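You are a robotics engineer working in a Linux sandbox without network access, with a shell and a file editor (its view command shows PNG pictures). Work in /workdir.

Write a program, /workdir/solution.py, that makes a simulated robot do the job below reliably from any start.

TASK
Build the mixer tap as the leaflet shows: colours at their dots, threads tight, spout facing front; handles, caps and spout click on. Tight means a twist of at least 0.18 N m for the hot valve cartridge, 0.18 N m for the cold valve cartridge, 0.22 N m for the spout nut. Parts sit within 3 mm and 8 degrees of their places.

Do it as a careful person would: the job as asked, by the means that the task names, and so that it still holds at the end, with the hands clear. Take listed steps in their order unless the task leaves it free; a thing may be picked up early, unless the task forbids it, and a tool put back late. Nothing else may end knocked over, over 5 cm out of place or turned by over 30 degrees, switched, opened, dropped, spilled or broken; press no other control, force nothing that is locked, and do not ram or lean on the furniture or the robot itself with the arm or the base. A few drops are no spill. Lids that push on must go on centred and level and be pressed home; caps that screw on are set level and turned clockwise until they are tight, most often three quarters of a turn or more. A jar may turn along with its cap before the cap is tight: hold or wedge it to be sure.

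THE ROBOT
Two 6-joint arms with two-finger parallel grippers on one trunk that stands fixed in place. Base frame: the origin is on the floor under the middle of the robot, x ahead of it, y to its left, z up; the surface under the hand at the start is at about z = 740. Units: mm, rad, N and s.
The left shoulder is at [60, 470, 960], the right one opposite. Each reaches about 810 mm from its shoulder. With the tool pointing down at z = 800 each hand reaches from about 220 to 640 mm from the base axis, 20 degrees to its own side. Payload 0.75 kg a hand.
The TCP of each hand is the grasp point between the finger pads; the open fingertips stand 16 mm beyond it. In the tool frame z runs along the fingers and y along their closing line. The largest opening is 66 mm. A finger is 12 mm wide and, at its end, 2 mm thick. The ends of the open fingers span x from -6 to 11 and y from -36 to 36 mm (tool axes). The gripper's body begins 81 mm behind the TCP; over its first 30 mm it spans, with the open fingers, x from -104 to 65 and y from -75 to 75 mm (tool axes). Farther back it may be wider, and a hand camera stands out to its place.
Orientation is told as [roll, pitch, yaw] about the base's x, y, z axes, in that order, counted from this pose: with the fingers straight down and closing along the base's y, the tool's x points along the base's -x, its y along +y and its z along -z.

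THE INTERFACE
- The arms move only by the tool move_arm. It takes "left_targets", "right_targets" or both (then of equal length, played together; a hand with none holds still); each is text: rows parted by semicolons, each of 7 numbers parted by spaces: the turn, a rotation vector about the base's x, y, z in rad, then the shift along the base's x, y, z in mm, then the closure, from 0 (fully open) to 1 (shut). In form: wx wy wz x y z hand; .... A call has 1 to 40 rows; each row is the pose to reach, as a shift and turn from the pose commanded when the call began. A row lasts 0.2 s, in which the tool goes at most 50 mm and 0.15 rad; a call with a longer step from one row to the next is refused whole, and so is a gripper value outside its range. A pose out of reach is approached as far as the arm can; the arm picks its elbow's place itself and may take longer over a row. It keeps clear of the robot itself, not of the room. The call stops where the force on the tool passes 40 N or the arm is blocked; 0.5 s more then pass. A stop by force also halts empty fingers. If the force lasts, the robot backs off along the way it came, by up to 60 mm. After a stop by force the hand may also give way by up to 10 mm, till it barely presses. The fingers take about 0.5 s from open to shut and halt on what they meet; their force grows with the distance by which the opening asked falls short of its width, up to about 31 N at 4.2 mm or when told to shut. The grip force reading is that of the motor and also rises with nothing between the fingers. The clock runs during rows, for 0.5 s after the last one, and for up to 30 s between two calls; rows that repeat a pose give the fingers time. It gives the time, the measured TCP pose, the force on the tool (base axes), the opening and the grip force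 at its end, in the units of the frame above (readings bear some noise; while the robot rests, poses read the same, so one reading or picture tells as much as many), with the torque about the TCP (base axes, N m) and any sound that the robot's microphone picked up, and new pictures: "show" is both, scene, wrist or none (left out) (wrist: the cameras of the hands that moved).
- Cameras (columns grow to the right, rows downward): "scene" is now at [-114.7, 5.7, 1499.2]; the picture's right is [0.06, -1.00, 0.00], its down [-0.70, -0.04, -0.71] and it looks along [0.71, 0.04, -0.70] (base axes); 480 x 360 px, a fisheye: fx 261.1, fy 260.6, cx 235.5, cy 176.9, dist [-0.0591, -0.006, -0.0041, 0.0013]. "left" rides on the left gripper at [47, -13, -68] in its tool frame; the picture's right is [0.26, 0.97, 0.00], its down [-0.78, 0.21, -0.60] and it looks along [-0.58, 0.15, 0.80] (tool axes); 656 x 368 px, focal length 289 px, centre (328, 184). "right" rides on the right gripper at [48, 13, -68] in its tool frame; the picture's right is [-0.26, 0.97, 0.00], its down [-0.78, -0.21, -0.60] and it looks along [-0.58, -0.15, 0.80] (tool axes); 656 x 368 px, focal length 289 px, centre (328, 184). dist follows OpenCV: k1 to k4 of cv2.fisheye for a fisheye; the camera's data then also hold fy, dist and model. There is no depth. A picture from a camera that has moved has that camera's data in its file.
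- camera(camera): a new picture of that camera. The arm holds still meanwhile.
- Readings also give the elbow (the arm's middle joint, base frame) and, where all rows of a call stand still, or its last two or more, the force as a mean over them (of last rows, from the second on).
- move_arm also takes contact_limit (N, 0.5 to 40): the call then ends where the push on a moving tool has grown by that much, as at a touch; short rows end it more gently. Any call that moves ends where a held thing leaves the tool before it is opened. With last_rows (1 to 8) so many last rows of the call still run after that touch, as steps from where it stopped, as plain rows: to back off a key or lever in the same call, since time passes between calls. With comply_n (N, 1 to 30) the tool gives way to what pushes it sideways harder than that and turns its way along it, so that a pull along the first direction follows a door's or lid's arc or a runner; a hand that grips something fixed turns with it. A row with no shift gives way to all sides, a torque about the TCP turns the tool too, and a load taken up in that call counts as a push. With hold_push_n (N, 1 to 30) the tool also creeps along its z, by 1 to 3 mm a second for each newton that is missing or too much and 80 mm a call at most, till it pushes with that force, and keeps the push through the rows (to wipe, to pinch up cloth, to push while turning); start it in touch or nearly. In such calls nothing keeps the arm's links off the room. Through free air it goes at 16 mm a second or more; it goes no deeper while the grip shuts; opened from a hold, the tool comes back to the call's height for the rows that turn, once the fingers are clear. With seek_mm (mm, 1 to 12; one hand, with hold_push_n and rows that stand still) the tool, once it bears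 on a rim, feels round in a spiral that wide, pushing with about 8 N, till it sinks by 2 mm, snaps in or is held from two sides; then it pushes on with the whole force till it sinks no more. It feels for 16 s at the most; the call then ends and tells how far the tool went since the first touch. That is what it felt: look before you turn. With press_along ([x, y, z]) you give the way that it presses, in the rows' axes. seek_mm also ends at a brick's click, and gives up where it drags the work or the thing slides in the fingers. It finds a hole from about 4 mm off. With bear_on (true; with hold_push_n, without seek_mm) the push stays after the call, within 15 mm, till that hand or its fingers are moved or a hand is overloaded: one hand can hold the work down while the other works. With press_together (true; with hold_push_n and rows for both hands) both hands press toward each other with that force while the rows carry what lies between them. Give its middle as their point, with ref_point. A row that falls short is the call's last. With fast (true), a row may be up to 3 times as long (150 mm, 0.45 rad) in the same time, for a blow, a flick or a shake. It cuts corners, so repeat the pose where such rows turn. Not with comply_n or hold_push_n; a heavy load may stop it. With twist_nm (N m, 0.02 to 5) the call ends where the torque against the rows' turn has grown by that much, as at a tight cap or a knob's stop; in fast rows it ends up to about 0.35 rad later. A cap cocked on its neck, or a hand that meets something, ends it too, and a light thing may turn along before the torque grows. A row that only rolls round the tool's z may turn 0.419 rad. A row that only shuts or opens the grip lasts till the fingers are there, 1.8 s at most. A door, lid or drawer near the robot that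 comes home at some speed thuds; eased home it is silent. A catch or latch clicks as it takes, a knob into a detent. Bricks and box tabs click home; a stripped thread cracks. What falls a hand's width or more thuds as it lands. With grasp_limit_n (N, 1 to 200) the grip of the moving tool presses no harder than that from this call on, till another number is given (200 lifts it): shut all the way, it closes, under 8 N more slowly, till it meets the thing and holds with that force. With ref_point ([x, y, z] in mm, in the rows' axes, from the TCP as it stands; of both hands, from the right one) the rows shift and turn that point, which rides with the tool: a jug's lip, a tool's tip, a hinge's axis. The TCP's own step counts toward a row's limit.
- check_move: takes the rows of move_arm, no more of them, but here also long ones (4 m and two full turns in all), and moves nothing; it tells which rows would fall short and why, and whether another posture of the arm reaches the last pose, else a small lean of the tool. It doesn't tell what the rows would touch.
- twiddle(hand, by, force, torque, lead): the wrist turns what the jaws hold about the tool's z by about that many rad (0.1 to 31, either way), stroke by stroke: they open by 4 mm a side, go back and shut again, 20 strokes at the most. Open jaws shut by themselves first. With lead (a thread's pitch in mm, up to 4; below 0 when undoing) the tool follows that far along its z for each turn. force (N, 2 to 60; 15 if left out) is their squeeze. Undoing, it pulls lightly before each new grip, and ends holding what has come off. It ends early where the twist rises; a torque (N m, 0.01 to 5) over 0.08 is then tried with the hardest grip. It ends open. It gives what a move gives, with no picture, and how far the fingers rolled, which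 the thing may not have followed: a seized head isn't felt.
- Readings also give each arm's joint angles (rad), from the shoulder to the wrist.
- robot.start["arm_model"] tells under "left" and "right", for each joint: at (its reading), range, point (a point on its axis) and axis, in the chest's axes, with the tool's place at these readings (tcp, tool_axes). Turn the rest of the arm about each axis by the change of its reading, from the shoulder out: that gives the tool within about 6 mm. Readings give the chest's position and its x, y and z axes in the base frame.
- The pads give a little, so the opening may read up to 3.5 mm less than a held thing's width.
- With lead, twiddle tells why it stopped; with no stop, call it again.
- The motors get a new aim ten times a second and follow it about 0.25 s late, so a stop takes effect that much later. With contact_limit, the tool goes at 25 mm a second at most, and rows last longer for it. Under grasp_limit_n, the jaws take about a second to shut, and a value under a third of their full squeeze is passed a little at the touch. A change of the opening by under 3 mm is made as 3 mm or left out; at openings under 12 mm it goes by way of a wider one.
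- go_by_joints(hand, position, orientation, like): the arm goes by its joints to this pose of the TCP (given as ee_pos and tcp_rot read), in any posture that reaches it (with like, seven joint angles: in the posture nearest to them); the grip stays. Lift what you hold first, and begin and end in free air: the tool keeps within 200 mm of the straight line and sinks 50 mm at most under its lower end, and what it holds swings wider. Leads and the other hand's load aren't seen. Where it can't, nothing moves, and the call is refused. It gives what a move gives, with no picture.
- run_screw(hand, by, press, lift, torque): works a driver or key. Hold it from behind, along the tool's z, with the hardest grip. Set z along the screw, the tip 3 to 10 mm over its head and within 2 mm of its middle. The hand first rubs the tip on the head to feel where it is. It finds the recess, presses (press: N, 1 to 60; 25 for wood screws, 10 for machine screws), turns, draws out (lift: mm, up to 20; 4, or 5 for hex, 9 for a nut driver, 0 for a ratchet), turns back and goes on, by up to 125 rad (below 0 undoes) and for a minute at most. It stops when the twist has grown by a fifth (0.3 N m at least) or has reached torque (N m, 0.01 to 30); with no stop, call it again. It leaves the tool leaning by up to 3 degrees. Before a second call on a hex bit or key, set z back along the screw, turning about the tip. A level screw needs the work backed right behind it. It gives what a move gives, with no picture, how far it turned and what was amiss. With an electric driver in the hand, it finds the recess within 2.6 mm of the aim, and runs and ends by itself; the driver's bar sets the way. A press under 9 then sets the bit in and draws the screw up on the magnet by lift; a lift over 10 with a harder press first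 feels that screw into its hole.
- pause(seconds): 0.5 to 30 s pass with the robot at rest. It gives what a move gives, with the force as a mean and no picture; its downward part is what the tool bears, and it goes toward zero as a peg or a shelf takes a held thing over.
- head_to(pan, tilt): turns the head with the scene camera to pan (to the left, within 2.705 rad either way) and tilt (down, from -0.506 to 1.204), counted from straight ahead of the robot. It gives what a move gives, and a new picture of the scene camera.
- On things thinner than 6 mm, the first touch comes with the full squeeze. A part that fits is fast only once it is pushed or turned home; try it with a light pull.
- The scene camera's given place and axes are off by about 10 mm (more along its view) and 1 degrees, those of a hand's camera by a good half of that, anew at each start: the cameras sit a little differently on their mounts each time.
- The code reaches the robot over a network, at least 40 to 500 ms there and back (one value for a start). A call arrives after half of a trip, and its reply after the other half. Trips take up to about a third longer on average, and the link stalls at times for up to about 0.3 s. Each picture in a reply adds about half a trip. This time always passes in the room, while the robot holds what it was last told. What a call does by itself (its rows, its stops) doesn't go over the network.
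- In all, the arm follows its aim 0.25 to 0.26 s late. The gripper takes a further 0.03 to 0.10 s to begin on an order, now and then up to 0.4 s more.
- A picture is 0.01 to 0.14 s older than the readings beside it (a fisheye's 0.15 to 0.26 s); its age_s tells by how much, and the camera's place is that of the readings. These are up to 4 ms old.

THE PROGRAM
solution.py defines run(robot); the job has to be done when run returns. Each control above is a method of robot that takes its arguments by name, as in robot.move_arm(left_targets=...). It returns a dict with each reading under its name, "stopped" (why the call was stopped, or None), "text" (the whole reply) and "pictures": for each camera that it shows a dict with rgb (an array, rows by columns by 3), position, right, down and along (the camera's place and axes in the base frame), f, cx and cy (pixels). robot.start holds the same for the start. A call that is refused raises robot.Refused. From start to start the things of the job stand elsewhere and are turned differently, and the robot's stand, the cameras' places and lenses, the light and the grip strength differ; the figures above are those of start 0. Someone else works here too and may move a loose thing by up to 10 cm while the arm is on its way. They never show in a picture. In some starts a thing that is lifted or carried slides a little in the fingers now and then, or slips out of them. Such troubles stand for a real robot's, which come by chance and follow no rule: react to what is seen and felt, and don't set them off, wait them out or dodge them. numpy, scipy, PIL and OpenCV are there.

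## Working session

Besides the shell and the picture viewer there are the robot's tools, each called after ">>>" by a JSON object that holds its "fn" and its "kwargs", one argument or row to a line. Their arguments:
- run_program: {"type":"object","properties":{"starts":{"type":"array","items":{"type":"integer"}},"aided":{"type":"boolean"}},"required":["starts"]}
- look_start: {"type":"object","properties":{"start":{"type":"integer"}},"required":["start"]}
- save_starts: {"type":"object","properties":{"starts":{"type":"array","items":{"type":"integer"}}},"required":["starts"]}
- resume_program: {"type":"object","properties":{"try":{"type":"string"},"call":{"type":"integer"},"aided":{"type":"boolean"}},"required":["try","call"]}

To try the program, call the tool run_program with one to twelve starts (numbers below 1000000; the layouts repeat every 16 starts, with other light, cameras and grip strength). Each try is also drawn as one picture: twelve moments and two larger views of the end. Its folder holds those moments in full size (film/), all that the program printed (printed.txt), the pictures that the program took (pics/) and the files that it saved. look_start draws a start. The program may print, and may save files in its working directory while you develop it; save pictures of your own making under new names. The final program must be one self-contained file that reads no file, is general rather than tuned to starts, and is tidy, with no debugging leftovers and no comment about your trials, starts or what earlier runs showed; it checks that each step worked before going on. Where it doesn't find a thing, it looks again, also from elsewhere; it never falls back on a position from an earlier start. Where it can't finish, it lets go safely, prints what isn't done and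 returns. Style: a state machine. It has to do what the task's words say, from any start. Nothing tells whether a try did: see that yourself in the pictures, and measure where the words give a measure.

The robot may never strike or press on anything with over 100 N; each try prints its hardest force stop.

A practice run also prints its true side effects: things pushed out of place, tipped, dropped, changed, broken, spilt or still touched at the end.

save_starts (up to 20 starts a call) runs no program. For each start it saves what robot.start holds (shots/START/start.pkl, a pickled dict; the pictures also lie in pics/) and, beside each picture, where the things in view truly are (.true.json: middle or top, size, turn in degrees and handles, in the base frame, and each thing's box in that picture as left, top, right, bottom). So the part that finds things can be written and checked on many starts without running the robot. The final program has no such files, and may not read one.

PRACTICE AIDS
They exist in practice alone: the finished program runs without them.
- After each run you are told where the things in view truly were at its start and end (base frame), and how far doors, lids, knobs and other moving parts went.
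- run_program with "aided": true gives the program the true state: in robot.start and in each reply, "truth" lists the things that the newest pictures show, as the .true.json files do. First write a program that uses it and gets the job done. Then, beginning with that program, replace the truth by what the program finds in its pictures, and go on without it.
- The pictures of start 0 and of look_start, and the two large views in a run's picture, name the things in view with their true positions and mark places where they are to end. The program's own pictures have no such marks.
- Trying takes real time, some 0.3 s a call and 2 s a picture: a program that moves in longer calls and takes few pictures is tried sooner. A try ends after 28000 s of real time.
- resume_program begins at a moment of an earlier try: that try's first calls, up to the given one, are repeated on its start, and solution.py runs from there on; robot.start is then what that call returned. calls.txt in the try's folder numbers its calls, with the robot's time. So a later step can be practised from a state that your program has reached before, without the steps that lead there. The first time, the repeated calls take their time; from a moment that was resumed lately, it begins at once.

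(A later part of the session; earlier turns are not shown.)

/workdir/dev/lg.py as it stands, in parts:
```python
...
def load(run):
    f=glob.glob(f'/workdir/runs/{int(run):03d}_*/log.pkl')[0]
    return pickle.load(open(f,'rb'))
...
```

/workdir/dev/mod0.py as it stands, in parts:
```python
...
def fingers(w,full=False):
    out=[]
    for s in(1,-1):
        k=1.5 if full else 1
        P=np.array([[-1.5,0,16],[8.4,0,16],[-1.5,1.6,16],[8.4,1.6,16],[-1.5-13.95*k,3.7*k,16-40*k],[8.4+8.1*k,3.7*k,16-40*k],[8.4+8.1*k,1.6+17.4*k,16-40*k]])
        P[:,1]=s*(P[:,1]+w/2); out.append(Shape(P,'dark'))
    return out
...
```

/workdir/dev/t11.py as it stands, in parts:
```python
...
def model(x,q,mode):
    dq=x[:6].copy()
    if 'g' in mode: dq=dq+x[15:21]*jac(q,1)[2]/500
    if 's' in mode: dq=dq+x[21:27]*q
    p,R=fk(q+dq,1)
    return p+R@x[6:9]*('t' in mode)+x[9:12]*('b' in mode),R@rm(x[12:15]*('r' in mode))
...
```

View /workdir/pics/m.png

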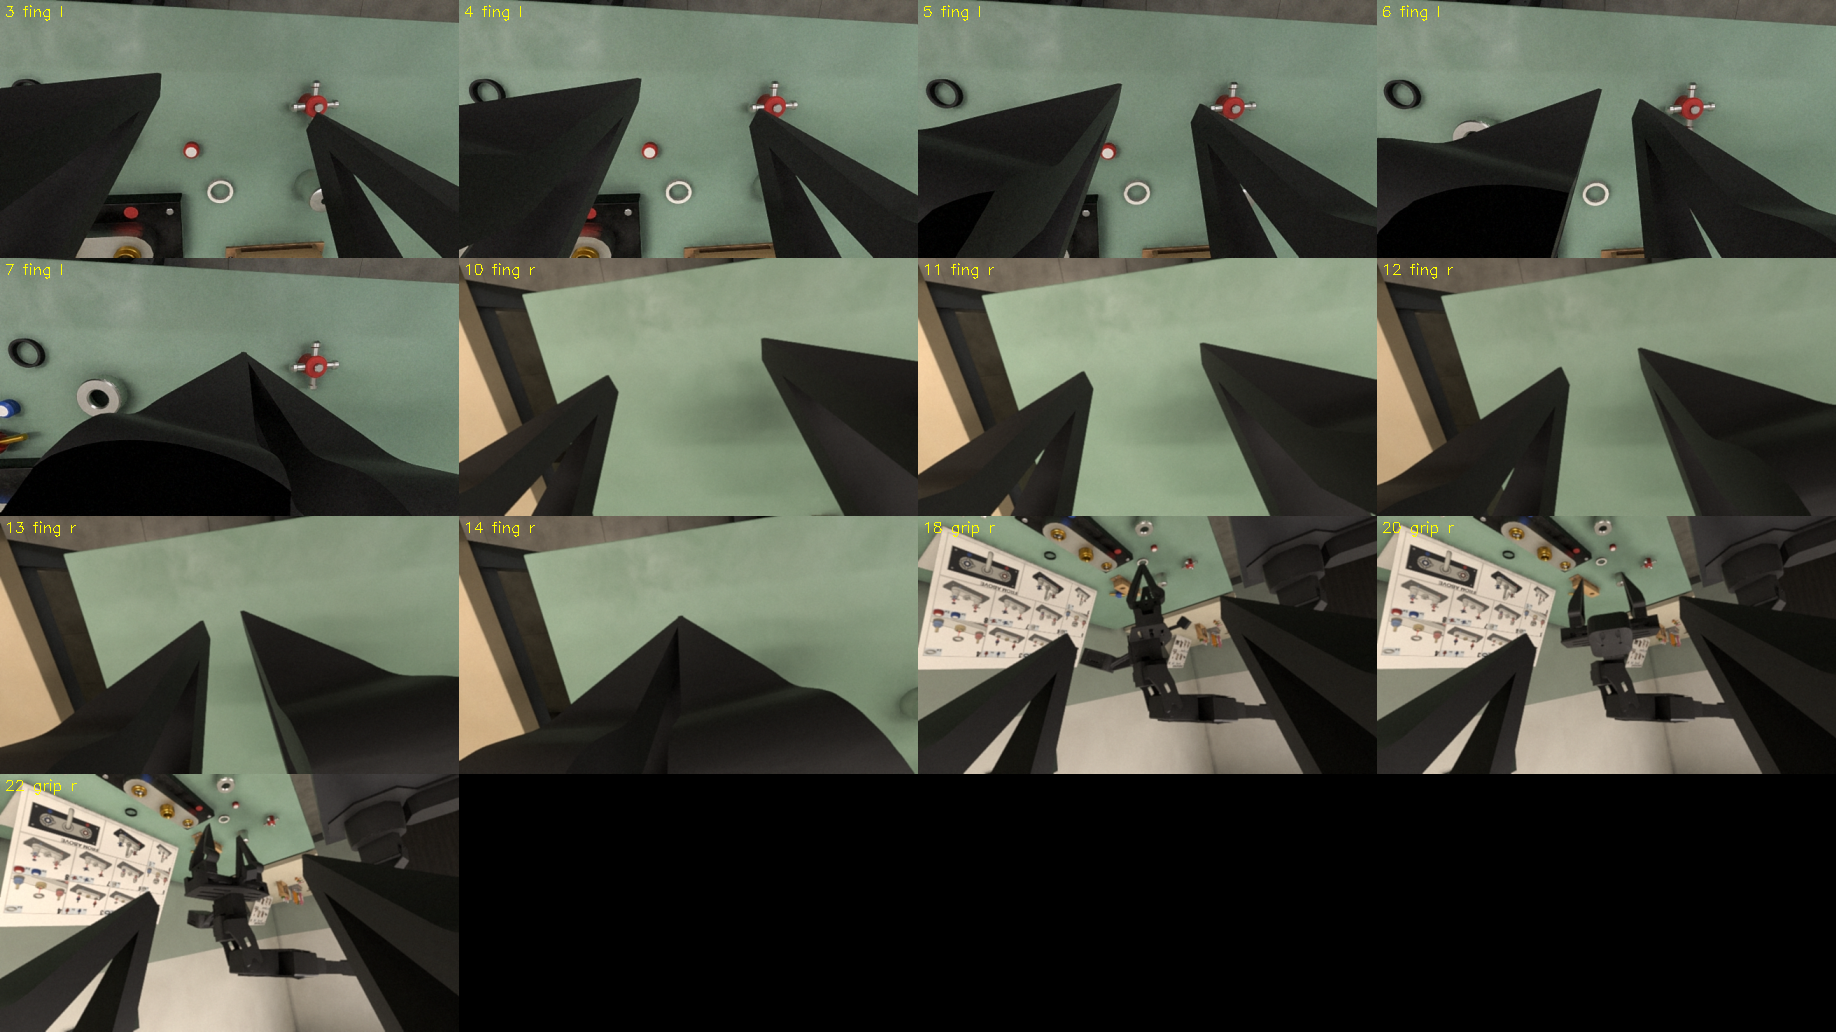

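```bash
mkdir -p /workdir/src; cd /workdir/src
cat > 10_geometry.py <<'E'
"""Builds the mixer tap with two arms, guided by the hand cameras.

Lengths are in mm, angles in rad, and poses are 4 x 4 matrices in the base frame.
"""
from collections import namedtuple

import cv2
import numpy as np
from scipy.spatial.transform import Rotation

# ---------------------------------------------------------------- geometry

DEG = np.pi / 180
TABLE = 740.0
UP = np.array([0.0, 0.0, 1.0])
FINGERS_DOWN = np.diag([-1.0, 1.0, -1.0])
inv = np.linalg.inv
norm = np.linalg.norm


def rx(a):
    c, s = np.cos(a), np.sin(a)
    return np.array([[1, 0, 0], [0, c, -s], [0, s, c]])


def ry(a):
    c, s = np.cos(a), np.sin(a)
    return np.array([[c, 0, s], [0, 1, 0], [-s, 0, c]])


def rz(a):
    c, s = np.cos(a), np.sin(a)
    return np.array([[c, -s, 0], [s, c, 0], [0, 0, 1]])


def turn_of(rotation):
    return Rotation.from_matrix(rotation[:3, :3]).as_rotvec()


def turn_by(vector):
    return cv2.Rodrigues(np.array(vector, float))[0]


def wrap(angle, period=2 * np.pi):
    return (angle + period / 2) % period - period / 2


def bearing(vector):
    return np.arctan2(vector[1], vector[0])


def pose(position=(0, 0, 0), rotation=np.eye(3)):
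    result = np.eye(4)
    result[:3, :3], result[:3, 3] = rotation, position
    return result


def apply(frame, points):
    return np.asarray(points) @ frame[:3, :3].T + frame[:3, 3]


def raised(frame, height):
    return pose(UP * height) @ frame


def displacement(twist, pivot):
    """The motion that turns by twist[:3] about the pivot and shifts it by twist[3:]."""
    rotation = turn_by(twist[:3])
    return pose(pivot + twist[3:] - rotation @ pivot, rotation)


def twist_of(motion, pivot):
    return np.r_[turn_of(motion), apply(motion, pivot) - pivot]


def spread(degrees, millimetres):
    """The covariance of a twist with these standard deviations."""
    return np.diag(np.r_[np.ones(3) * degrees * DEG, np.ones(3) * millimetres] ** 2)


def attitude(heading, lean):
    """The tool's axes when the camera faces the heading and the fingers lean that way."""
    return rz(heading) @ ry(-lean) @ FINGERS_DOWN


# ---------------------------------------------------------------- kinematics

UPPER_ARM, FOREARM, HAND, ELBOW_OFFSET = 305.84, 300.04, 199.73, 0.19597
JOINT_LOW = np.array([-2.9, -1.7, 0.1, -2.9, 0.2, -3.0])
JOINT_HIGH = np.array([2.9, 1.19, 3.0, 2.9, 2.15, 3.0])


def shoulder(sign):
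    return np.array([60.0, 470.0 * sign, 960.0])


def forward(q, sign):
    waist, upper, fore = rz(-sign * q[0]), q[1] + ELBOW_OFFSET, q[1] + q[2]
    wrist = waist @ [UPPER_ARM * np.sin(upper) + FOREARM * np.sin(fore), 0,
                     UPPER_ARM * np.cos(upper) + FOREARM * np.cos(fore)]
    axes = waist @ ry(fore) @ rz(-sign * q[3]) @ ry(q[4]) @ rz(-sign * q[5])
    return pose(shoulder(sign) + wrist + HAND * axes[:, 2], axes)


def inverse(tool, sign):
    """The joint angles for a tool pose; beyond its reach the arm is stretched towards it."""
    wrist = tool[:3, 3] - HAND * tool[:3, 2] - shoulder(sign)
    length = np.clip(norm(wrist), 50, UPPER_ARM + FOREARM - 1e-6)
    azimuth, slope = bearing(wrist), np.arctan2(norm(wrist[:2]), wrist[2])
    upper = slope - np.arccos((UPPER_ARM ** 2 + length ** 2 - FOREARM ** 2) / (2 * UPPER_ARM * length))
    fore = slope + np.arccos((FOREARM ** 2 + length ** 2 - UPPER_ARM ** 2) / (2 * FOREARM * length))
    rest = (rz(azimuth) @ ry(fore)).T @ tool[:3, :3]
    return np.array([-sign * azimuth, upper - ELBOW_OFFSET, fore - upper + ELBOW_OFFSET,
                     -sign * bearing(rest[:, 2]), np.arccos(np.clip(rest[2, 2], -1, 1)),
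                     -sign * np.arctan2(rest[2, 1], -rest[2, 0])])


def slopes(function, at, pivot, step=1e-4):
    """The twist about the pivot that each argument of a pose-valued function gives."""
    back = inv(function(at))
    return np.array([twist_of(function(at + d) @ back, pivot) for d in step * np.eye(len(at))]).T / step


E
cat > 20_vision.py <<'E'
# ---------------------------------------------------------------- fitting outlines to pictures

TABLE_RGB = np.array([110.0, 128.0, 105.0])

# For each kind of surface, a mix of red, green and blue in which it outshines its surroundings.
LOOKS = {
    'dark': (-.33, -.34, -.33), 'light': (.4, 0, .4), 'white': (.1, .3, .4), 'grey': (-.1, -.3, -.4),
    'steel': (1.1, -1.4, .9), 'deck': (1.0, -1.1, .8), 'brass': (.6, .1, -.75), 'wood': (1.0, -.6, -.4),
    'red': (.8, -.6, -.1), 'blue': (-.5, -.3, .9), 'not red': (-.8, .6, .1), 'not blue': (.5, .3, -.9),
    'hole': (-.5, 0, -.5),
}

# A convex piece of a model. Later pieces hide earlier ones, and one of no weight only hides.
Shape = namedtuple('Shape', 'points look weight', defaults=(1.0,))
Outline = namedtuple('Outline', 'points pixels normals looks weights')
Match = namedtuple('Match', 'twist information share count')


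class View:
    """A hand camera's picture, with its colours balanced."""

    def __init__(self, picture, gain):
        self.rgb = picture['rgb'].astype(np.float32) * np.float32(gain)
        self.focal = picture['f']
        self.centre = np.array([picture['cx'], picture['cy']]) - .5
        self.height, self.width = self.rgb.shape[:2]
        self.hidden = np.zeros((self.height, self.width), bool)
        self.channels = {}

    def project(self, points):
        return points[..., :2] / np.maximum(points[..., 2:], 1.0) * self.focal + self.centre

    def ray(self, pixel):
        direction = np.r_[(pixel - self.centre) / self.focal, 1.0]
        return direction / norm(direction)

    def channel(self, look, blur):
        if (look, blur) not in self.channels:
            self.channels[look, blur] = cv2.GaussianBlur(self.rgb @ np.float32(LOOKS[look]), (0, 0), blur)
        return self.channels[look, blur]

    def hull(self, points):
        """The indices and pixels of the corners of a convex piece's silhouette."""
        ahead = np.flatnonzero(points[:, 2] > 8)
        if len(ahead) < 3:
            return [], []
        pixels = self.project(points[ahead])
        corners = cv2.convexHull(pixels.astype(np.float32), returnPoints=False).ravel()
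        return ahead[corners], pixels[corners]

    def cover(self, shapes, frame, margin=0):
        mask = np.zeros((self.height, self.width), np.uint8)
        for shape in shapes:
            corners, pixels = self.hull(apply(frame, shape.points))
            if len(corners) > 2:
                paint(mask, pixels, 1)
        return cv2.dilate(mask, cv2.getStructuringElement(cv2.MORPH_ELLIPSE, (2 * margin + 1,) * 2)) > 0


def paint(image, pixels, value):
    cv2.fillConvexPoly(image, np.round(pixels * 8).astype(np.int32), value, cv2.LINE_8, 3)


def sample(image, pixels):
    rows = pixels.reshape(len(pixels), -1, 2).astype(np.float32)
    values = cv2.remap(image, rows, None, cv2.INTER_LINEAR, borderMode=cv2.BORDER_REPLICATE)
    return values.reshape(pixels.shape[:-1] + image.shape[2:])


def table_gain(rgb):
    """The gains that give the green table its usual colour."""
    colours = cv2.blur(rgb, (5, 5)).reshape(-1, 3).astype(float)
    red, green, blue = colours.T
    table = (green > 1.05 * red) & (green > 1.08 * blue) & (green > 60)
    return TABLE_RGB / np.median(colours[table], 0) if table.sum() > 500 else np.ones(3)


def outline(view, shapes, frame, hidden):
    """Points along the visible edges of the shapes; frame takes them to the camera's axes."""
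    labels = np.full((view.height, view.width), 255, np.uint8)
    found = []
    for label, shape in enumerate(shapes):
        seen = apply(frame, shape.points)
        corners, pixels = view.hull(seen)
        if len(corners) < 3:
            continue
        paint(labels, pixels, label)
        if not shape.weight:
            continue
        sides = np.roll(pixels, -1, 0) - pixels
        lengths = norm(sides, axis=1) + 1e-9
        ends = np.r_[0, np.cumsum(lengths)]
        gap = min(4.0, ends[-1] / 12)
        stations = np.arange(gap / 2, ends[-1], gap)
        side = np.searchsorted(ends, stations, 'right') - 1
        part = (stations - ends[side]) / lengths[side]
        spots = pixels[side] + sides[side] * part[:, None]
        inside = ((spots > 4) & (spots < [view.width - 5, view.height - 5])).all(1)
        side, part = side[inside], part[inside, None]
        first, second = corners[side], np.roll(corners, -1)[side]
        part = part * seen[first, 2:] / (part * seen[first, 2:] + (1 - part) * seen[second, 2:])
        found.append((np.full(len(side), label), shape.points[first] * (1 - part) + shape.points[second] * part,
                      spots[inside], sides[side, ::-1] * [1, -1] / lengths[side, None]))
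    if not found:
        return None
    label, points, pixels, normals = (np.concatenate(column) for column in zip(*found))

    def beside(image, distance):
        column, row = np.round(pixels + distance * normals).astype(int).T
        return image[row, column]

    looks = np.array([shape.look for shape in shapes] + [''] * (256 - len(shapes)))
    inner, outer = beside(labels, -1.5), beside(labels, 2)
    keep = (inner <= label) | (inner == 255) | (looks[inner] == looks[label])
    keep &= ((outer < label) | (outer == 255)) & (looks[outer] != looks[label]) & ~beside(hidden, 0)
    if not keep.any():
        return None
    weights = np.array([shape.weight for shape in shapes])[label[keep]]
    return Outline(points[keep], pixels[keep], normals[keep], looks[label[keep]], weights)


def find_edges(view, edge, reach):
    """How far along its normal each outline point finds an edge, and how sharp that is."""
    offsets = np.arange(-reach - 1.5, reach + 1.6, .5)
    across = np.array([-1.0, 0, 1])[:, None] * (edge.normals[:, ::-1] * [-1, 1])[:, None, None]
    pixels = edge.pixels[:, None, None] + offsets[:, None, None] * edge.normals[:, None, None] + across
    profiles = np.zeros(pixels.shape[:2])
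    for look in set(edge.looks):
        chosen = edge.looks == look
        profiles[chosen] = sample(view.channel(look, .7), pixels[chosen]).mean(2)
    fall, offsets = (profiles[:, :-4] - profiles[:, 4:]) / 2, offsets[2:-2]
    peaks = np.zeros_like(fall)
    peaks[:, 1:-1] = fall[:, 1:-1] * ((fall[:, 1:-1] >= fall[:, :-2]) & (fall[:, 1:-1] > fall[:, 2:]))
    appeal = np.minimum(peaks, 12 + peaks / 4) * np.exp(-.5 * (offsets / (reach + .5)) ** 2)
    rows, best = np.arange(len(fall)), appeal.argmax(1).clip(1, len(offsets) - 2)
    before, top, after = fall[rows, best - 1], fall[rows, best], fall[rows, best + 1]
    fine = ((before - after) / np.minimum(before - 2 * top + after, -1e-6)).clip(-2, 2)
    return offsets[best] + fine / 4, peaks[rows, best]


def fit(view, shapes, frame, pivot, covariance, reaches=(6, 4, 3, 2, 2), twist=np.zeros(6)):
    """The twist about the pivot that lays the shapes' edges on those in the picture."""
    prior = inv(covariance)
    for reach in reaches:
        edge = outline(view, shapes, frame @ displacement(twist, pivot), view.hidden)
        if edge is None:
            return Match(twist, prior, 0.0, 0)
        offsets, sharpness = find_edges(view, edge, reach)
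        targets = edge.pixels + offsets[:, None] * edge.normals
        trust = edge.weights * np.clip((sharpness - 2) / 5, 0, 1)
        for slack in .4, .32, .25:
            points = apply(displacement(twist, pivot), edge.points)
            seen = apply(frame, points)
            misses = ((targets - view.project(seen)) * edge.normals).sum(1)
            outward = -(edge.normals * seen[:, :2]).sum(1) / seen[:, 2]
            pull = (np.c_[edge.normals, outward] * view.focal / seen[:, 2:]) @ frame[:3, :3]
            jacobian = np.c_[np.cross(points - pivot - twist[3:], pull), pull]
            weighted = jacobian.T * trust / (1 + (misses / (slack * reach)) ** 2) ** 2 / .8 ** 2
            information = weighted @ jacobian + prior
            step = np.linalg.solve(information, weighted @ misses - prior @ twist)
            twist = np.r_[turn_of(turn_by(step[:3]) @ turn_by(twist[:3])), twist[3:] + step[3:]]
    good = (np.abs(misses) < 1.2) & (sharpness > 3)
    return Match(twist, information, np.average(good, weights=edge.weights), edge.weights[good].sum())


def guesses(view, shapes, frame, pivot, reach, turns):
    """Twists that slide, turn and scale the outline onto the picture's edges, the best first."""
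    edge = outline(view, shapes, frame, np.zeros_like(view.hidden))
    if edge is None:
        return []
    edge = Outline(*(column[::1 + len(column) // 220] for column in edge))
    middle = apply(frame, pivot)
    steps = np.arange(-(reach // 2) * 2, reach + 1, 2)
    fields = {}
    for look in set(edge.looks):
        channel = view.channel(look, 1.6)
        field = np.dstack([cv2.Sobel(channel, -1, 1, 0), cv2.Sobel(channel, -1, 0, 1)]) / -8
        field[view.hidden] = field[[0, -1]] = field[:, [0, -1]] = 0
        fields[look] = field / (norm(field, axis=2, keepdims=True) + 3)
    trials = []
    for turn in turns:
        spin = rz(turn)[:2, :2]
        normals = edge.normals @ spin.T
        for scale in .95, 1.0, 1.05:
            pixels = view.project(middle) + scale * (edge.pixels - view.project(middle)) @ spin.T
            columns = (np.round(pixels[:, :1]).astype(int) + steps).clip(0, view.width - 1)
            rows = (np.round(pixels[:, 1:]).astype(int) + steps).clip(0, view.height - 1)
            score = 0
            for look, field in fields.items():
                chosen = edge.looks == look
                near = field[rows[chosen, :, None], columns[chosen, None, :]]
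                agreement = np.maximum(np.einsum('nrck,nk->nrc', near, normals[chosen]), 0)
                score = score + np.tensordot(edge.weights[chosen], agreement ** 3, 1)
            row, column = np.unravel_index(score.argmax(), score.shape)
            trials.append((score.max(), turn, scale, steps[column], steps[row]))
    twists, taken = [], []
    for _, turn, scale, *slide in sorted(trials, reverse=True):
        if all(norm(np.subtract(slide, other)) > 5 for other in taken):
            taken.append(slide)
            shift = view.ray(view.project(middle) + slide) * norm(middle) / scale - middle
            twists.append(np.r_[middle / norm(middle) * turn @ frame[:3, :3], shift @ frame[:3, :3]])
    return twists


def locate(view, shapes, frame, pivot, covariance, reach=0, turns=(0,)):
    """Like fit, but first searches that many pixels around the expected place."""
    starts = [np.zeros(6)] + (guesses(view, shapes, frame, pivot, reach, turns)[:2] if reach else [])
    matches = [fit(view, shapes, frame, pivot, covariance, twist=start) for start in starts]
    return max(matches, key=lambda match: match.count * match.share)


E
cat > 30_models.py <<'E'
# ---------------------------------------------------------------- what things look like


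def circle(radius, z, x=0.0, y=0.0, count=40):
    angles = np.arange(count) * 2 * np.pi / count
    return np.c_[x + radius * np.cos(angles), y + radius * np.sin(angles), np.full(count, z)]


def lathe(look, *profile, x=0.0, y=0.0, weight=1.0):
    return Shape(np.vstack([circle(radius, z, x, y) for radius, z in profile]), look, weight)


def prism(look, corners, *heights, weight=1.0):
    corners = np.array(corners, float)
    parts = np.arange(10)[:, None, None] / 10
    rim = (corners * (1 - parts) + np.roll(corners, -1, 0) * parts).reshape(-1, 2)
    return Shape(np.vstack([np.c_[rim, np.full(len(rim), z)] for z in heights]), look, weight)


def rectangle(x0, x1, y0, y1):
    return [(x0, y0), (x1, y0), (x1, y1), (x0, y1)]


def moved(shapes, frame, weight=1.0):
    return [Shape(apply(frame, shape.points), shape.look, shape.weight * weight) for shape in shapes]


def finger_shapes(width, length=40):
    """The tapering fingers in the tool's frame, from their tips to that far back."""
    tip = np.array([[-1.5, 0, 16], [8.4, 0, 16], [-1.5, 1.6, 16], [8.4, 1.6, 16]])
    taper = np.array([[-.349, .0925, -1], [.2025, .0925, -1], [.2025, .435, -1]])
    points = np.vstack([tip, tip[[0, 1, 3]] + length * taper]) + [0, width / 2, 0]
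    return [Shape(points * [1, side, 1], 'dark') for side in (1, -1)]


def finger_roots(width):
    return [prism('dark', rectangle(-18, 22, side * (width / 2 - 1), side * (width / 2 + 25)), -24, -20)
            for side in (1, -1)]


PORT, PLATE_TOP, DECK_TOP, FLANGE_TOP, BOSS_TOP = 76.0, 18.4, 41.2, 46.7, 57.5
PLATE = rectangle(-54.5, 49.2, -134.2, 134.2)


def base_shapes():
    angles = np.arange(-4, 5) * np.pi / 8
    end = np.c_[28.16 * np.sin(angles), 76.36 + 28.16 * np.cos(angles)]
    deck = np.vstack([end, -end])
    screws = [lathe('light', (4.4, 20.7), x=x, y=y) for x in (-41.9, 37.0) for y in (-121.8, 121.8)]
    dots = [lathe(colour, (8.2, 19.4), x=-41.9, y=y) for colour, y in (('red', PORT), ('blue', -PORT))]
    return [prism('dark', PLATE, 0, PLATE_TOP), *screws, *dots,
            prism('dark', deck, PLATE_TOP, DECK_TOP, weight=0), prism('deck', deck, DECK_TOP)]


def socket_shapes(y, radius, top, collar):
    return [lathe('brass', (radius, DECK_TOP), (radius, top - .7), (radius - .7, top), y=y),
            lathe('brass', (collar, top), (collar, top + 2.1), (collar - .6, top + 2.7), y=y)]


def handle_shapes(colour):
    def rod(radius, start, end):
        return np.vstack([circle(radius, start, count=16), circle(radius, end, count=16)])[:, [2, 0, 1]] + 18 * UP

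    spokes = [Shape(piece @ rz(k * np.pi / 2).T, 'steel', .3)
              for k in range(4) for piece in (rod(3.3, 11, 21), rod(4.3, 21, 27))]
    return [lathe(colour, (10, 0), (10, 12)), lathe(colour, (11, 13), (11, 23), (10, 24.5)), *spokes,
            lathe('not ' + colour, (4, 24.5), (4, 29))]


def cartridge_shapes(colour):
    return [lathe('brass', (7.7, 0), (8.5, .8), (8.5, 16)), lathe(colour, (13.3, 16), (13.3, 32)),
            lathe(colour, (8.5, 32), (8.5, 38), (7.5, 39)), lathe('brass', (3.5, 39), (3.5, 61.4), (2.9, 62))]


def cap_shapes(colour):
    return [lathe(colour, (9.38, 0), (9.38, 8.4), (8.04, 10.5)), lathe('white', (6.29, 10.8))]


BASE = base_shapes()
SOCKETS = {'hot': socket_shapes(PORT, 14.45, FLANGE_TOP, 11.0), 'cold': socket_shapes(-PORT, 14.45, FLANGE_TOP, 11.0),
           'middle': socket_shapes(0, 16.76, BOSS_TOP, 11.7)}
MODELS = {
    'seal': [lathe('dark', (14.3, 0), (14.8, .5), (14.8, 5.96), (14.3, 6.46))],
    'ring': [lathe('white', (16.75, 5.75)), lathe('grey', (12.44, 5.75))],
    'nut': [lathe('steel', (20.55, 20.44)), lathe('hole', (9.6, 18.9))],
    'shroud': [lathe('steel', (17.5, 38)), lathe('hole', (4.7, 39))],
    'red cartridge': cartridge_shapes('red'), 'blue cartridge': cartridge_shapes('blue'),
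    'red handle': handle_shapes('red'), 'blue handle': handle_shapes('blue'),
    'red cap': cap_shapes('red'), 'blue cap': cap_shapes('blue'),
}


E
cat > 40_arm.py <<'E'
# ---------------------------------------------------------------- one arm

OPENING = 66.0
PLAY = np.array([3.0, 14.0, 5.5, 2.5, 3.5, 5.0]) / 1000

# The arm's errors: joint zeros, the shoulder's place, the tool's mount, and a rest that depends on the posture.
ERROR_SPREAD = np.r_[np.array([1.5, .7, .7, 3, 3, 4]) * DEG, 10, 10, 3,
                     [.3 * DEG] * 3, [.5] * 3, [.15 * DEG] * 3, [.5] * 3]
POSTURAL = slice(15, 21)


class Setback(Exception):
    """A step did not go as planned."""


class Arm:
    """An arm that learns its own errors from what its camera sees and steers round its friction."""

    def __init__(self, robot, side):
        self.robot, self.side, self.sign = robot, side, 1 if side == 'left' else -1
        self.errors, self.doubt = np.zeros(len(ERROR_SPREAD)), np.diag(ERROR_SPREAD ** 2)
        self.play, self.opening = PLAY.copy(), OPENING
        self.read(robot.start)
        self.command = self.last_sighting = self.q
        picture = robot.start['pictures'][side]
        axes = Rotation.from_matrix(np.c_[picture['right'], picture['down'], picture['along']]).as_matrix()
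        self.eye = inv(pose(picture['position'], axes)) @ forward(self.q, self.sign)
        self.gain = table_gain(picture['rgb'])

    def read(self, reply):
        roll, pitch, yaw = reply[self.side + '_tcp_rot']
        axes = rz(yaw) @ ry(pitch) @ rx(roll) @ FINGERS_DOWN
        self.q = inverse(pose(reply[self.side + '_ee_pos'], axes), self.sign)
        self.width = reply[self.side + '_width']
        self.force = np.array(reply[self.side + '_wrist_force'])
        self.torque = np.array(reply[self.side + '_torque'])
        self.reply = reply

    def tool_at(self, q, errors=None):
        errors = self.errors if errors is None else errors
        tool = forward(q + errors[:6], self.sign) @ pose(errors[12:15], turn_by(errors[9:12]))
        return pose(tool[:3, 3] + errors[6:9] + errors[18:21], turn_by(errors[15:18]) @ tool[:3, :3])

    def joints_for(self, tool):
        errors = self.errors
        tool = pose(tool[:3, 3] - errors[6:9] - errors[18:21], turn_by(-errors[15:18]) @ tool[:3, :3])
        q = inverse(tool @ inv(pose(errors[12:15], turn_by(errors[9:12]))), self.sign) - errors[:6]
        return wrap(q)

    @property
    def tool(self):
        return self.tool_at(self.q)

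    @property
    def camera(self):
        """Takes the base frame to the camera's axes."""
        return self.eye @ inv(self.tool)

    def radial(self, point):
        return bearing(point[:2] - shoulder(self.sign)[:2])

    # ------------------------------------------------------------ moving

    def send(self, commands, pace=1.0, rest=1, **options):
        """Commands the joints through these angles, in rows as long as the pace allows."""
        path = [self.command]
        for target in commands:
            start, count = path[-1], 1
            while True:
                steps = list(np.linspace(start, target, count + 1))
                tools = [forward(q, self.sign) for q in steps]
                stride = max(max(norm(a[:3, 3] - b[:3, 3]) / 48, norm(turn_of(a @ inv(b))) / .145)
                             for a, b in zip(tools, tools[1:])) / pace
                if stride <= 1:
                    break
                count = max(count + 1, int(count * stride))
            path += steps[1:]
        path = path[1:] + path[-1:] * rest
        for first in range(0, len(path), 40):
            piece, origin = path[first:first + 40], forward(self.command, self.sign)
            rows = [np.r_[twist_of(forward(q, self.sign) @ inv(origin), origin[:3, 3]), 1 - self.opening / OPENING]
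                    for q in piece]
            text = ';'.join(' '.join(f'{value:.5f}' for value in row) for row in rows)
            self.read(self.robot.move_arm(**{self.side + '_targets': text}, **options))
            self.command = piece[-1]
            if self.reply['stopped']:
                self.command = self.q
                return False
        return True

    def lead(self, path):
        """The commands that draw the joints along a path, each ahead of its joint by the friction's play."""
        commands, command, q = [], self.command, self.q
        for target in path:
            moving = np.abs(target - q) > .0008
            command = np.where(moving, target + self.play * np.sign(target - q), command)
            q = np.where(moving, target, q)
            commands.append(command)
        return commands

    def follow(self, path, **options):
        """Goes along a path of joint angles through free air."""
        start, lag = self.q, self.command - self.q
        if not self.send(self.lead(path), **options):
            raise Setback(f"the {self.side} arm was stopped: {self.reply['stopped']}")
        way = np.sign(path[-1] - start)
        turned = (np.abs(path[-1] - start) > .003) & (way * lag < -.6 * self.play) & (way == np.sign(self.q - start))
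        if len(path) == 1 and np.abs(path[0] - start).max() < .15:
            shown = way * (self.command - self.q)
            self.play = np.where(turned, self.play + .3 * (shown - self.play), self.play).clip(PLAY / 3, PLAY * 2.5)
        self.command = self.q + (self.command - self.q).clip(-self.play, self.play)

    def line(self, tool, start=None):
        """Joint angles along the straight way to a pose."""
        start = self.tool if start is None else start
        twist = twist_of(tool @ inv(start), start[:3, 3])
        count = int(max(norm(twist[:3]) / .1, norm(twist[3:]) / 15)) + 1
        return [self.joints_for(displacement(twist * k / count, start[:3, 3]) @ start) for k in range(1, count + 1)]

    def glide(self, tool, **options):
        self.follow(self.line(tool), **options)

    def settle(self, tool, point=np.zeros(3), across=.25, height=1.0):
        """Brings a point of the tool exactly to where it is in that pose, at the last by the wrist alone."""
        goal = apply(tool, point)
        for _ in range(6):
            miss = goal - apply(self.tool, point)
            change = self.joints_for(tool) - self.q
            if norm(miss[:2]) < across and abs(miss[2]) < height and np.abs(change).max() < .02:
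                break
            lever = slopes(self.tool_at, self.q, goal)[3:]
            change[:3] *= np.abs(change[:3]) > [.002, .0015, .003]
            change[3:5] += np.linalg.solve(lever[:2, 3:5], (miss - lever @ change)[:2])
            self.follow([self.q + change])

    def grip(self, opening, force=None):
        self.opening = opening
        self.send([self.command], **({'grasp_limit_n': force} if force else {}))

    # ------------------------------------------------------------ seeing

    def look(self):
        reply = self.robot.camera(camera=self.side)
        view = View(reply['pictures'][self.side], self.gain)
        view.hidden = view.cover(finger_shapes(self.width, 60), self.eye, 4)
        return view

    def find_own_fingers(self):
        """Learns how the camera sits from where it sees the fingers."""
        view, twist = self.look(), np.zeros(6)
        view = View({'rgb': view.rgb, 'f': view.focal, 'cx': view.centre[0] + .5, 'cy': view.centre[1] + .5},
                    table_gain(view.rgb))
        for reaches in (40, 30, 25, 20, 15, 10), (6, 4, 3, 2, 2):
            view.hidden = view.cover(finger_roots(self.width), self.eye @ displacement(twist, np.zeros(3)), 2)
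            match = fit(view, finger_shapes(self.width), self.eye, np.zeros(3), spread(.4, 6), reaches, twist)
            twist = match.twist
        if match.share > .8:
            self.eye = self.eye @ displacement(twist, np.zeros(3))
        return match.share > .8

    def sight(self, view, shapes, pivot, looseness=np.zeros((6, 6)), reach=12, turns=(0,), least=.5):
        """Finds shapes near their expected place and learns from it. Gives their own displacement, or None."""
        kept = np.exp(-norm(self.q - self.last_sighting) ** 2 / .5)
        fading = np.ones(len(self.errors))
        fading[POSTURAL] = kept
        self.errors, self.last_sighting = self.errors * fading, self.q
        self.doubt = self.doubt * np.outer(fading, fading) + np.diag(ERROR_SPREAD ** 2 * (1.02 - fading ** 2) * (fading < 1))
        lever = -slopes(lambda errors: self.tool_at(self.q, errors), self.errors, pivot)
        expected = lever @ self.doubt @ lever.T + looseness + spread(.03, .05)
        match = locate(view, shapes, self.camera, pivot, expected, reach, turns)
        if match.share < least or match.count < 15:
            return None
        gain = self.doubt @ lever.T @ inv(expected)
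        seen = self.camera @ displacement(match.twist, pivot)
        self.errors = self.errors + gain @ match.twist
        self.doubt = self.doubt - gain @ (expected - inv(match.information)) @ gain.T
        return inv(self.camera) @ seen

    def viewpoint(self, target, heading, lean, distance, row=100):
        """The tool pose from which the camera has the target in that row of its picture."""
        axes, ray = attitude(heading, lean), np.array([0, (row - 184) / 289, 1])
        return pose(target - axes @ apply(inv(self.eye), ray / norm(ray) * distance), axes)


E
cat > /workdir/dev/debug.py <<'E'
# ---- dev layer
import pickle, os, time, sys, base64, zlib
np.set_printoptions(precision=2, suppress=True, linewidth=200)
LOG = []
SHOTS = []
class Spy:
    def __init__(s, robot, n=0):
        s.__dict__.update(r=robot, start=robot.start, n=n, truth={}, Refused=robot.Refused)
    def __getattr__(s, name):
        if name.startswith('__'): raise AttributeError(name)
        def call(**kw):
            d = getattr(s.r, name)(**kw); s.n += 1
            LOG.append(dict(n=s.n, name=name, kw=kw, d=d))
            if d.get('stopped'): print(f'  [{s.n}] STOP', d['stopped'])
            for l in d['text'].split('\n'):
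                if l.startswith(('sound', 'heard')) or 'click' in l or 'thud' in l or 'crack' in l: print(f'  [{s.n}] ~~', l)
            if d.get('truth'): s.truth = d['truth']
            return d
        return call
    def __reduce__(s): return (int, (s.n,))
def overlay(view, shapes, frame, label, scale=2):
    im = cv2.resize((255 * (view.rgb.clip(0, 255) / 255) ** .8).astype(np.uint8), None, fx=scale, fy=scale, interpolation=cv2.INTER_CUBIC)
    e = outline(view, shapes, frame, view.hidden) if shapes else None
    if e is not None:
        off, g = find_edges(view, e, 2)
        for p, o, gg in zip(e.pixels, off, g):
            cv2.circle(im, tuple(np.round(((p + .5) * scale - .5) * 8).astype(int).tolist()), 8, (0, 255, 0) if abs(o) < 1.2 and gg > 3 else (255, 0, 255), -1, cv2.LINE_AA, 3)
    im = np.ascontiguousarray(im[::-1, ::-1]); cv2.putText(im, label, (4, 20), 0, .7, (255, 255, 0), 2)
    return im
SPY = [None]
def snap(view, shapes, frame, label):
    n = SPY[0].n if SPY[0] else 0; k = sum(s == n for s in SHOTS); SHOTS.append(n)
    cv2.imwrite(f'o{n:04d}_{k}.jpg', overlay(view, shapes, frame, f'{n} {label}')[..., ::-1], [1, 88])
_locate = locate
def locate(view, shapes, frame, pivot, covariance, *a, **k):
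    m = _locate(view, shapes, frame, pivot, covariance, *a, **k)
    txt = f'{m.share:.2f} {m.count:.0f} r{np.round(m.twist[:3] / DEG, 1)} t{np.round(m.twist[3:], 1)}'
    if VERBOSE: print(f'  [{SPY[0].n}] fit', txt)
    snap(view, shapes, frame @ displacement(m.twist, pivot), txt)
    return m
VERBOSE = True
def dump():
    pickle.dump(LOG, open('log.pkl', 'wb'))
def save_state(state):
    pickle.dump(state, open(f'state{SPY[0].n:04d}.pkl', 'wb'))
def truth(name):
    return [(t['centre'], t['yaw'], t['tilt']) for t in SPY[0].truth if name in t['name']]
E
cat > /workdir/dev/build.sh <<'E'
#!/bin/bash
# usage: build.sh extra files...
cd /workdir; cat src/[0-9]*.py "$@" > solution.py; python3 -m py_compile solution.py && wc -l solution.py
E
chmod +x /workdir/dev/build.sh
cat > /workdir/dev/e1.py <<'E'
def run(robot):
    print(os.getcwd(), os.listdir('.'), os.path.exists('/workdir/dev/debug.py'), __name__)
    r = SPY[0] = Spy(robot)
    try: main(r)
    finally: dump()
def body_shapes(B): return moved(BASE + SOCKETS['hot'] + SOCKETS['cold'] + SOCKETS['middle'], B)
def main(r):
    L, R = Arm(r, 'left'), Arm(r, 'right')
    R.follow([R.joints_for(pose([250, -430, 950], attitude(0, 0)))])
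    L.follow([L.joints_for(pose([280, 400, 900], attitude(0, -15 * DEG)))])
    print('fingers', L.find_own_fingers(), inv(L.eye)[:3, 3])
    B = pose([490, 150, 740.]); c = B[:3, 3] + 30 * UP
    for k, (dh, lean, dist) in enumerate([(0, 0, 280), (50, 10, 220), (-40, 10, 220), (0, 25, 180), (20, 0, 150), (-20, 15, 150)]):
        L.follow([L.joints_for(L.viewpoint(c, L.radial(c) + dh * DEG, lean * DEG, dist, 130))])
        v = L.look(); D = L.sight(v, body_shapes(B), c, reach=60 if k == 0 else 16, turns=np.arange(-9, 10, 3) * DEG if k == 0 else (0,))
        print(k, L.errors[:6] / DEG, L.errors[6:9], 'play', L.play * 1000)
    save_state(dict(L=L, R=R, B=B))
    # servo accuracy
    rng = np.random.default_rng(0)
    for k in range(8):
        T = pose([480, 200, 830] + rng.normal(size=3) * 6, attitude(L.radial(c) + rng.normal() * .05, 10 * DEG)); n = r.n
        L.glide(T); a = L.tool[:3, 3] - T[:3, 3]; L.settle(T)
        print('glide', a, 'settled', L.tool[:3, 3] - T[:3, 3], r.n - n, 'play', L.play * 1000)
    # stiffness: press closed fingertips on the table
    for lean in (0, 25):
        T = pose([330, 300, 740 + 16 + 10], attitude(L.radial([330, 300]) + (0 if lean == 0 else 50 * DEG), lean * DEG))
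        T[:3, 3] = np.array([300, 300, 745.]) - T[:3, :3] @ [3, 0, 16]
        L.opening = 10; L.glide(raised(T, 80)); L.glide(T); L.settle(T)
        for k in range(1, 16):
            L.send(L.lead([L.joints_for(raised(T, -2.5 * k))]) if k == 1 else [L.command + L.joints_for(raised(T, -2.5 * k)) - L.joints_for(raised(T, -2.5 * (k - 1)))])
            print(k, 'tip', apply(L.tool, [3, 0, 16]) - [300, 300, 740], 'lag', (L.command - L.q) * 1000, L.force, L.torque)
            if L.force[2] > 25 or L.reply['stopped']: break
        L.glide(raised(T, 80))
E
/workdir/dev/build.sh dev/debug.py dev/e1.py
```

```text
690 solution.py
```

>>> {"fn": "run_program", "kwargs": {
  "starts": [4],
  "aided": true
}}

```text
start 4: the program crashed; ended at 21 s after 15 calls; force stops 0; side effects: none; picture: runs/007_start4/film.png
truly, at the start (base frame, mm): valve seal middle [309.0, 134.0, 743.0], turned 67.0 degrees; chrome shroud middle [427.0, 458.0, 759.0], turned 64.0 degrees; valve seal middle [604.0, 140.0, 743.0], turned -167.0 degrees; chrome shroud middle [441.0, -91.0, 759.0], turned 30.0 degrees; nylon gland ring middle [432.0, 334.0, 743.0], turned -37.0 degrees; spout nut middle [353.0, 205.0, 750.0], turned -152.0 degrees; swan neck spout middle [539.0, -160.0, 835.0], turned -90.0 degrees; hot valve cartridge middle [406.0, 89.0, 753.0], turned 13.0 degrees; cold valve cartridge middle [610.0, 436.0, 753.0], turned 131.0 degrees; hot cross handle middle [316.0, 438.0, 755.0], turned 5.0 degrees; cold cross handle middle [574.0, -44.0, 755.0], turned 0.0 degrees; hot index cap middle [373.0, 299.0, 746.0], turned -135.0 degrees; cold index cap middle [369.0, 101.0, 746.0], turned 8.0 degrees
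truly, at the end (base frame, mm): chrome shroud middle [427.0, 458.0, 759.0], turned 64.0 degrees; valve seal middle [604.0, 140.0, 743.0], turned -167.0 degrees; chrome shroud middle [441.0, -91.0, 759.0], turned 30.0 degrees; spout nut middle [353.0, 205.0, 750.0], turned -152.0 degrees; swan neck spout middle [539.0, -160.0, 835.0], turned -90.0 degrees; hot valve cartridge middle [406.0, 89.0, 753.0], turned 13.0 degrees; cold valve cartridge middle [610.0, 436.0, 753.0], turned 131.0 degrees; hot cross handle middle [316.0, 438.0, 755.0], turned 5.0 degrees; cold cross handle middle [574.0, -44.0, 755.0], turned 0.0 degrees; cold index cap middle [369.0, 101.0, 746.0], turned 8.0 degrees; leaflet middle [759.0, 165.0, 873.0], turned -88.0 degrees
/workdir/runs/007_start4 ['.link', 'solution.py', 'printed.txt', 'pics'] True <run_path>
fingers True [ 42.99 -15.57 -58.82]
  [5] fit 0.99 443 r[-2.7  0.7  6.1] t[-1.4 -2.8  3.3]
0 [ 0.76  0.24  0.11 -2.68  0.85 -4.73] [ 2.91 -2.9  -0.29] play [ 3.  14.   5.5  2.5  3.5  5. ]
  [7] fit 0.98 406 r[-0.1  0.  -0.1] t[-0.5 -0.3 -0.3]
1 [ 0.58  0.17  0.07 -2.7   1.02 -4.86] [ 2.39 -4.36 -0.89] play [ 3.  14.   5.5  2.5  3.5  5. ]
  [9] fit 0.99 451 r[ 0.1  0.3 -0. ] t[-1.2  0.2 -0.1]
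2 [ 0.53  0.13 -0.04 -2.61  1.01 -4.95] [ 1.97 -4.13 -1.74] play [ 3.  14.   5.5  2.5  3.5  5. ]
  [11] fit 0.98 426 r[ 0.  -0.1 -0. ] t[-0.4 -0.1 -0.2]
3 [ 0.63  0.22 -0.15 -2.58  1.05 -4.86] [ 2.36 -3.06 -1.48] play [ 3.  14.   5.5  2.5  3.5  5. ]
  [13] fit 0.95 557 r[ 0.  -0.  -0.1] t[ 0.1  0.1 -0.1]
4 [ 0.62  0.19 -0.13 -2.57  1.06 -4.85] [ 2.39 -3.22 -1.54] play [ 3.  14.   5.5  2.5  3.5  5. ]
  [15] fit 0.92 393 r[-0. -0.  0.] t[-0.1 -0.  -0.3]
5 [ 0.62  0.18 -0.12 -2.57  1.05 -4.85] [ 2.44 -3.23 -1.49] play [ 3.  14.   5.5  2.5  3.5  5. ]
Traceback (most recent call last):
  File "solution.py", line 661, in run
    try: main(r)
         ~~~~^^^
  File "solution.py", line 674, in main
    save_state(dict(L=L, R=R, B=B))
    ~~~~~~~~~~^^^^^^^^^^^^^^^^^^^^^
  File "solution.py", line 655, in save_state
    pickle.dump(state, open(f'state{SPY[0].n:04d}.pkl', 'wb'))
    ~~~~~~~~~~~^^^^^^^^^^^^^^^^^^^^^^^^^^^^^^^^^^^^^^^^^^^^^^^
_pickle.PicklingError: Can't pickle <class '<run_path>.Arm'>: import of module '<run_path>' failed
```

```bash
cd /workdir; cat >> dev/debug.py <<'E'
def register():
    import types
    m = types.ModuleType(__name__); m.__dict__.update(globals()); sys.modules[__name__] = m
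def load_state(run, n):
    import glob
    return pickle.load(open(glob.glob(f'/workdir/runs/{run:03d}_*/state{n:04d}.pkl')[0], 'rb'))
def run(robot):
    register(); r = SPY[0] = Spy(robot); t = time.time()
    try: main(r)
    finally: dump(); print('real', round(time.time() - t), 'cpu', round(time.process_time()), 'calls', r.n)
E
python3 - <<'E'
s=open('/workdir/dev/e1.py').read()
s=s[s.index('def body_shapes'):]
open('/workdir/dev/e1.py','w').write(s)
E
dev/build.sh dev/debug.py dev/e1.py
```

```text
695 solution.py
```

>>> {"fn": "run_program", "kwargs": {
  "starts": [4],
  "aided": true
}}

```text
start 4: the program crashed; ended at 114 s after 96 calls; force stops 1, the hardest at 42 N; side effects: none; picture: runs/008_start4/film.png
truly, at the start (base frame, mm): valve seal middle [309.0, 134.0, 743.0], turned 67.0 degrees; chrome shroud middle [427.0, 458.0, 759.0], turned 64.0 degrees; valve seal middle [604.0, 140.0, 743.0], turned -167.0 degrees; chrome shroud middle [441.0, -91.0, 759.0], turned 30.0 degrees; nylon gland ring middle [432.0, 334.0, 743.0], turned -37.0 degrees; spout nut middle [353.0, 205.0, 750.0], turned -152.0 degrees; swan neck spout middle [539.0, -160.0, 835.0], turned -90.0 degrees; hot valve cartridge middle [406.0, 89.0, 753.0], turned 13.0 degrees; cold valve cartridge middle [610.0, 436.0, 753.0], turned 131.0 degrees; hot cross handle middle [316.0, 438.0, 755.0], turned 5.0 degrees; cold cross handle middle [574.0, -44.0, 755.0], turned 0.0 degrees; hot index cap middle [373.0, 299.0, 746.0], turned -135.0 degrees; cold index cap middle [369.0, 101.0, 746.0], turned 8.0 degrees
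truly, at the end (base frame, mm): valve seal middle [604.0, 140.0, 743.0], turned -167.0 degrees; chrome shroud middle [441.0, -91.0, 759.0], turned 30.0 degrees; spout nut middle [353.0, 205.0, 750.0], turned -152.0 degrees; swan neck spout middle [539.0, -160.0, 835.0], turned -90.0 degrees; hot valve cartridge middle [406.0, 89.0, 753.0], turned 13.0 degrees; cold valve cartridge middle [610.0, 436.0, 753.0], turned 131.0 degrees; cold cross handle middle [574.0, -44.0, 755.0], turned 0.0 degrees; cold index cap middle [369.0, 101.0, 746.0], turned 8.0 degrees
 settled [ 1.06 -0.45 -0.11] 7 play [ 3.   14.    6.11  2.37  3.5   5.  ]
glide [-2.   -0.01 -5.54] settled [-0.14 -0.16 -0.21] 6 play [ 3.   17.71  6.72  2.37  4.53  5.  ]
glide [-1.51  1.34 -1.75] settled [ 0.29 -0.83  0.82] 7 play [ 3.   17.71  6.72  2.37  4.53  5.  ]
glide [ 1.53 -2.18  2.52] settled [ 0.44 -0.28  0.36] 7 play [ 3.   17.71  6.72  3.05  3.39  5.  ]
glide [ 0.4  -1.61  0.76] settled [-0.54 -1.56  0.43] 7 play [ 3.   17.25  6.72  1.16  2.5   2.08]
glide [ 0.76  0.72 -1.12] settled [0.4  0.83 0.6 ] 7 play [ 3.   19.64  6.72  4.42  4.08  2.08]
1 tip [-0.37 -0.43  1.18] lag [-2.18 14.59 -6.68  0.26  0.11 -9.15] [-2.9  2.2  2.5] [ 0.08  0.11 -0.02]
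2 tip [-0.31 -0.57 -0.73] lag [-2.27 16.37 -6.16 -0.32 -2.21 -8.6 ] [-3.   2.9  3.1] [ 0.08  0.11 -0.03]
3 tip [-0.01 -0.97 -1.23] lag [-2.79 22.38 -4.43 -0.35 -9.99 -7.1 ] [-9.   4.9 14. ] [0.1  0.03 0.05]
4 tip [ 0.09 -1.07 -1.33] lag [ -2.88  30.42  -4.11  -0.24 -18.34  -7.31] [-9.1  6.7 24.5] [ 0.39  0.31 -0.02]
5 tip [ 0.09 -1.08 -1.43] lag [ -2.88  38.73  -4.38  -0.15 -26.38  -7.41] [-9.6  7.8 29.4] [0.51 0.35 0.  ]
1 tip [ 0.21 -0.05  2.29] lag [ -5.75  17.01  -9.82  21.94  -5.28 -22.25] [-2.4  3.2  2.5] [ 0.1  -0.05  0.02]
2 tip [ 0.64 -0.02  1.4 ] lag [ -5.03  23.16 -10.1   13.32  -7.66 -15.05] [-11.2   3.6  15.9] [0.21 0.18 0.11]
3 tip [ 1.21 -0.7   1.12] lag [ -5.19  31.99 -12.57  14.98  -7.92 -16.85] [-20.2   7.2  32.3] [0.34 0.51 0.13]
  [96] STOP stopped in row 2 (left hand): the force on the tool passed its limit at 42 N (the readings are from after the stop); the commanded pose is now the measured one
real 52 cpu 2 calls 96
Traceback (most recent call last):
  File "solution.py", line 666, in run
    try: main(r)
         ~~~~^^^
  File "solution.py", line 695, in main
    L.glide(raised(T, 80))
    ~~~~~~~^^^^^^^^^^^^^^^
  File "solution.py", line 547, in glide
    self.follow(self.line(tool), **options)
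    ~~~~~~~~~~~^^^^^^^^^^^^^^^^^^^^^^^^^^^^
  File "solution.py", line 531, in follow
    raise Setback(f"the {self.side} arm was stopped: {self.reply['stopped']}")
<run_path>.Setback: the left arm was stopped: stopped in row 2 (left hand): the force on the tool passed its limit at 42 N (the readings are from after the stop); the commanded pose is now the measured one
```

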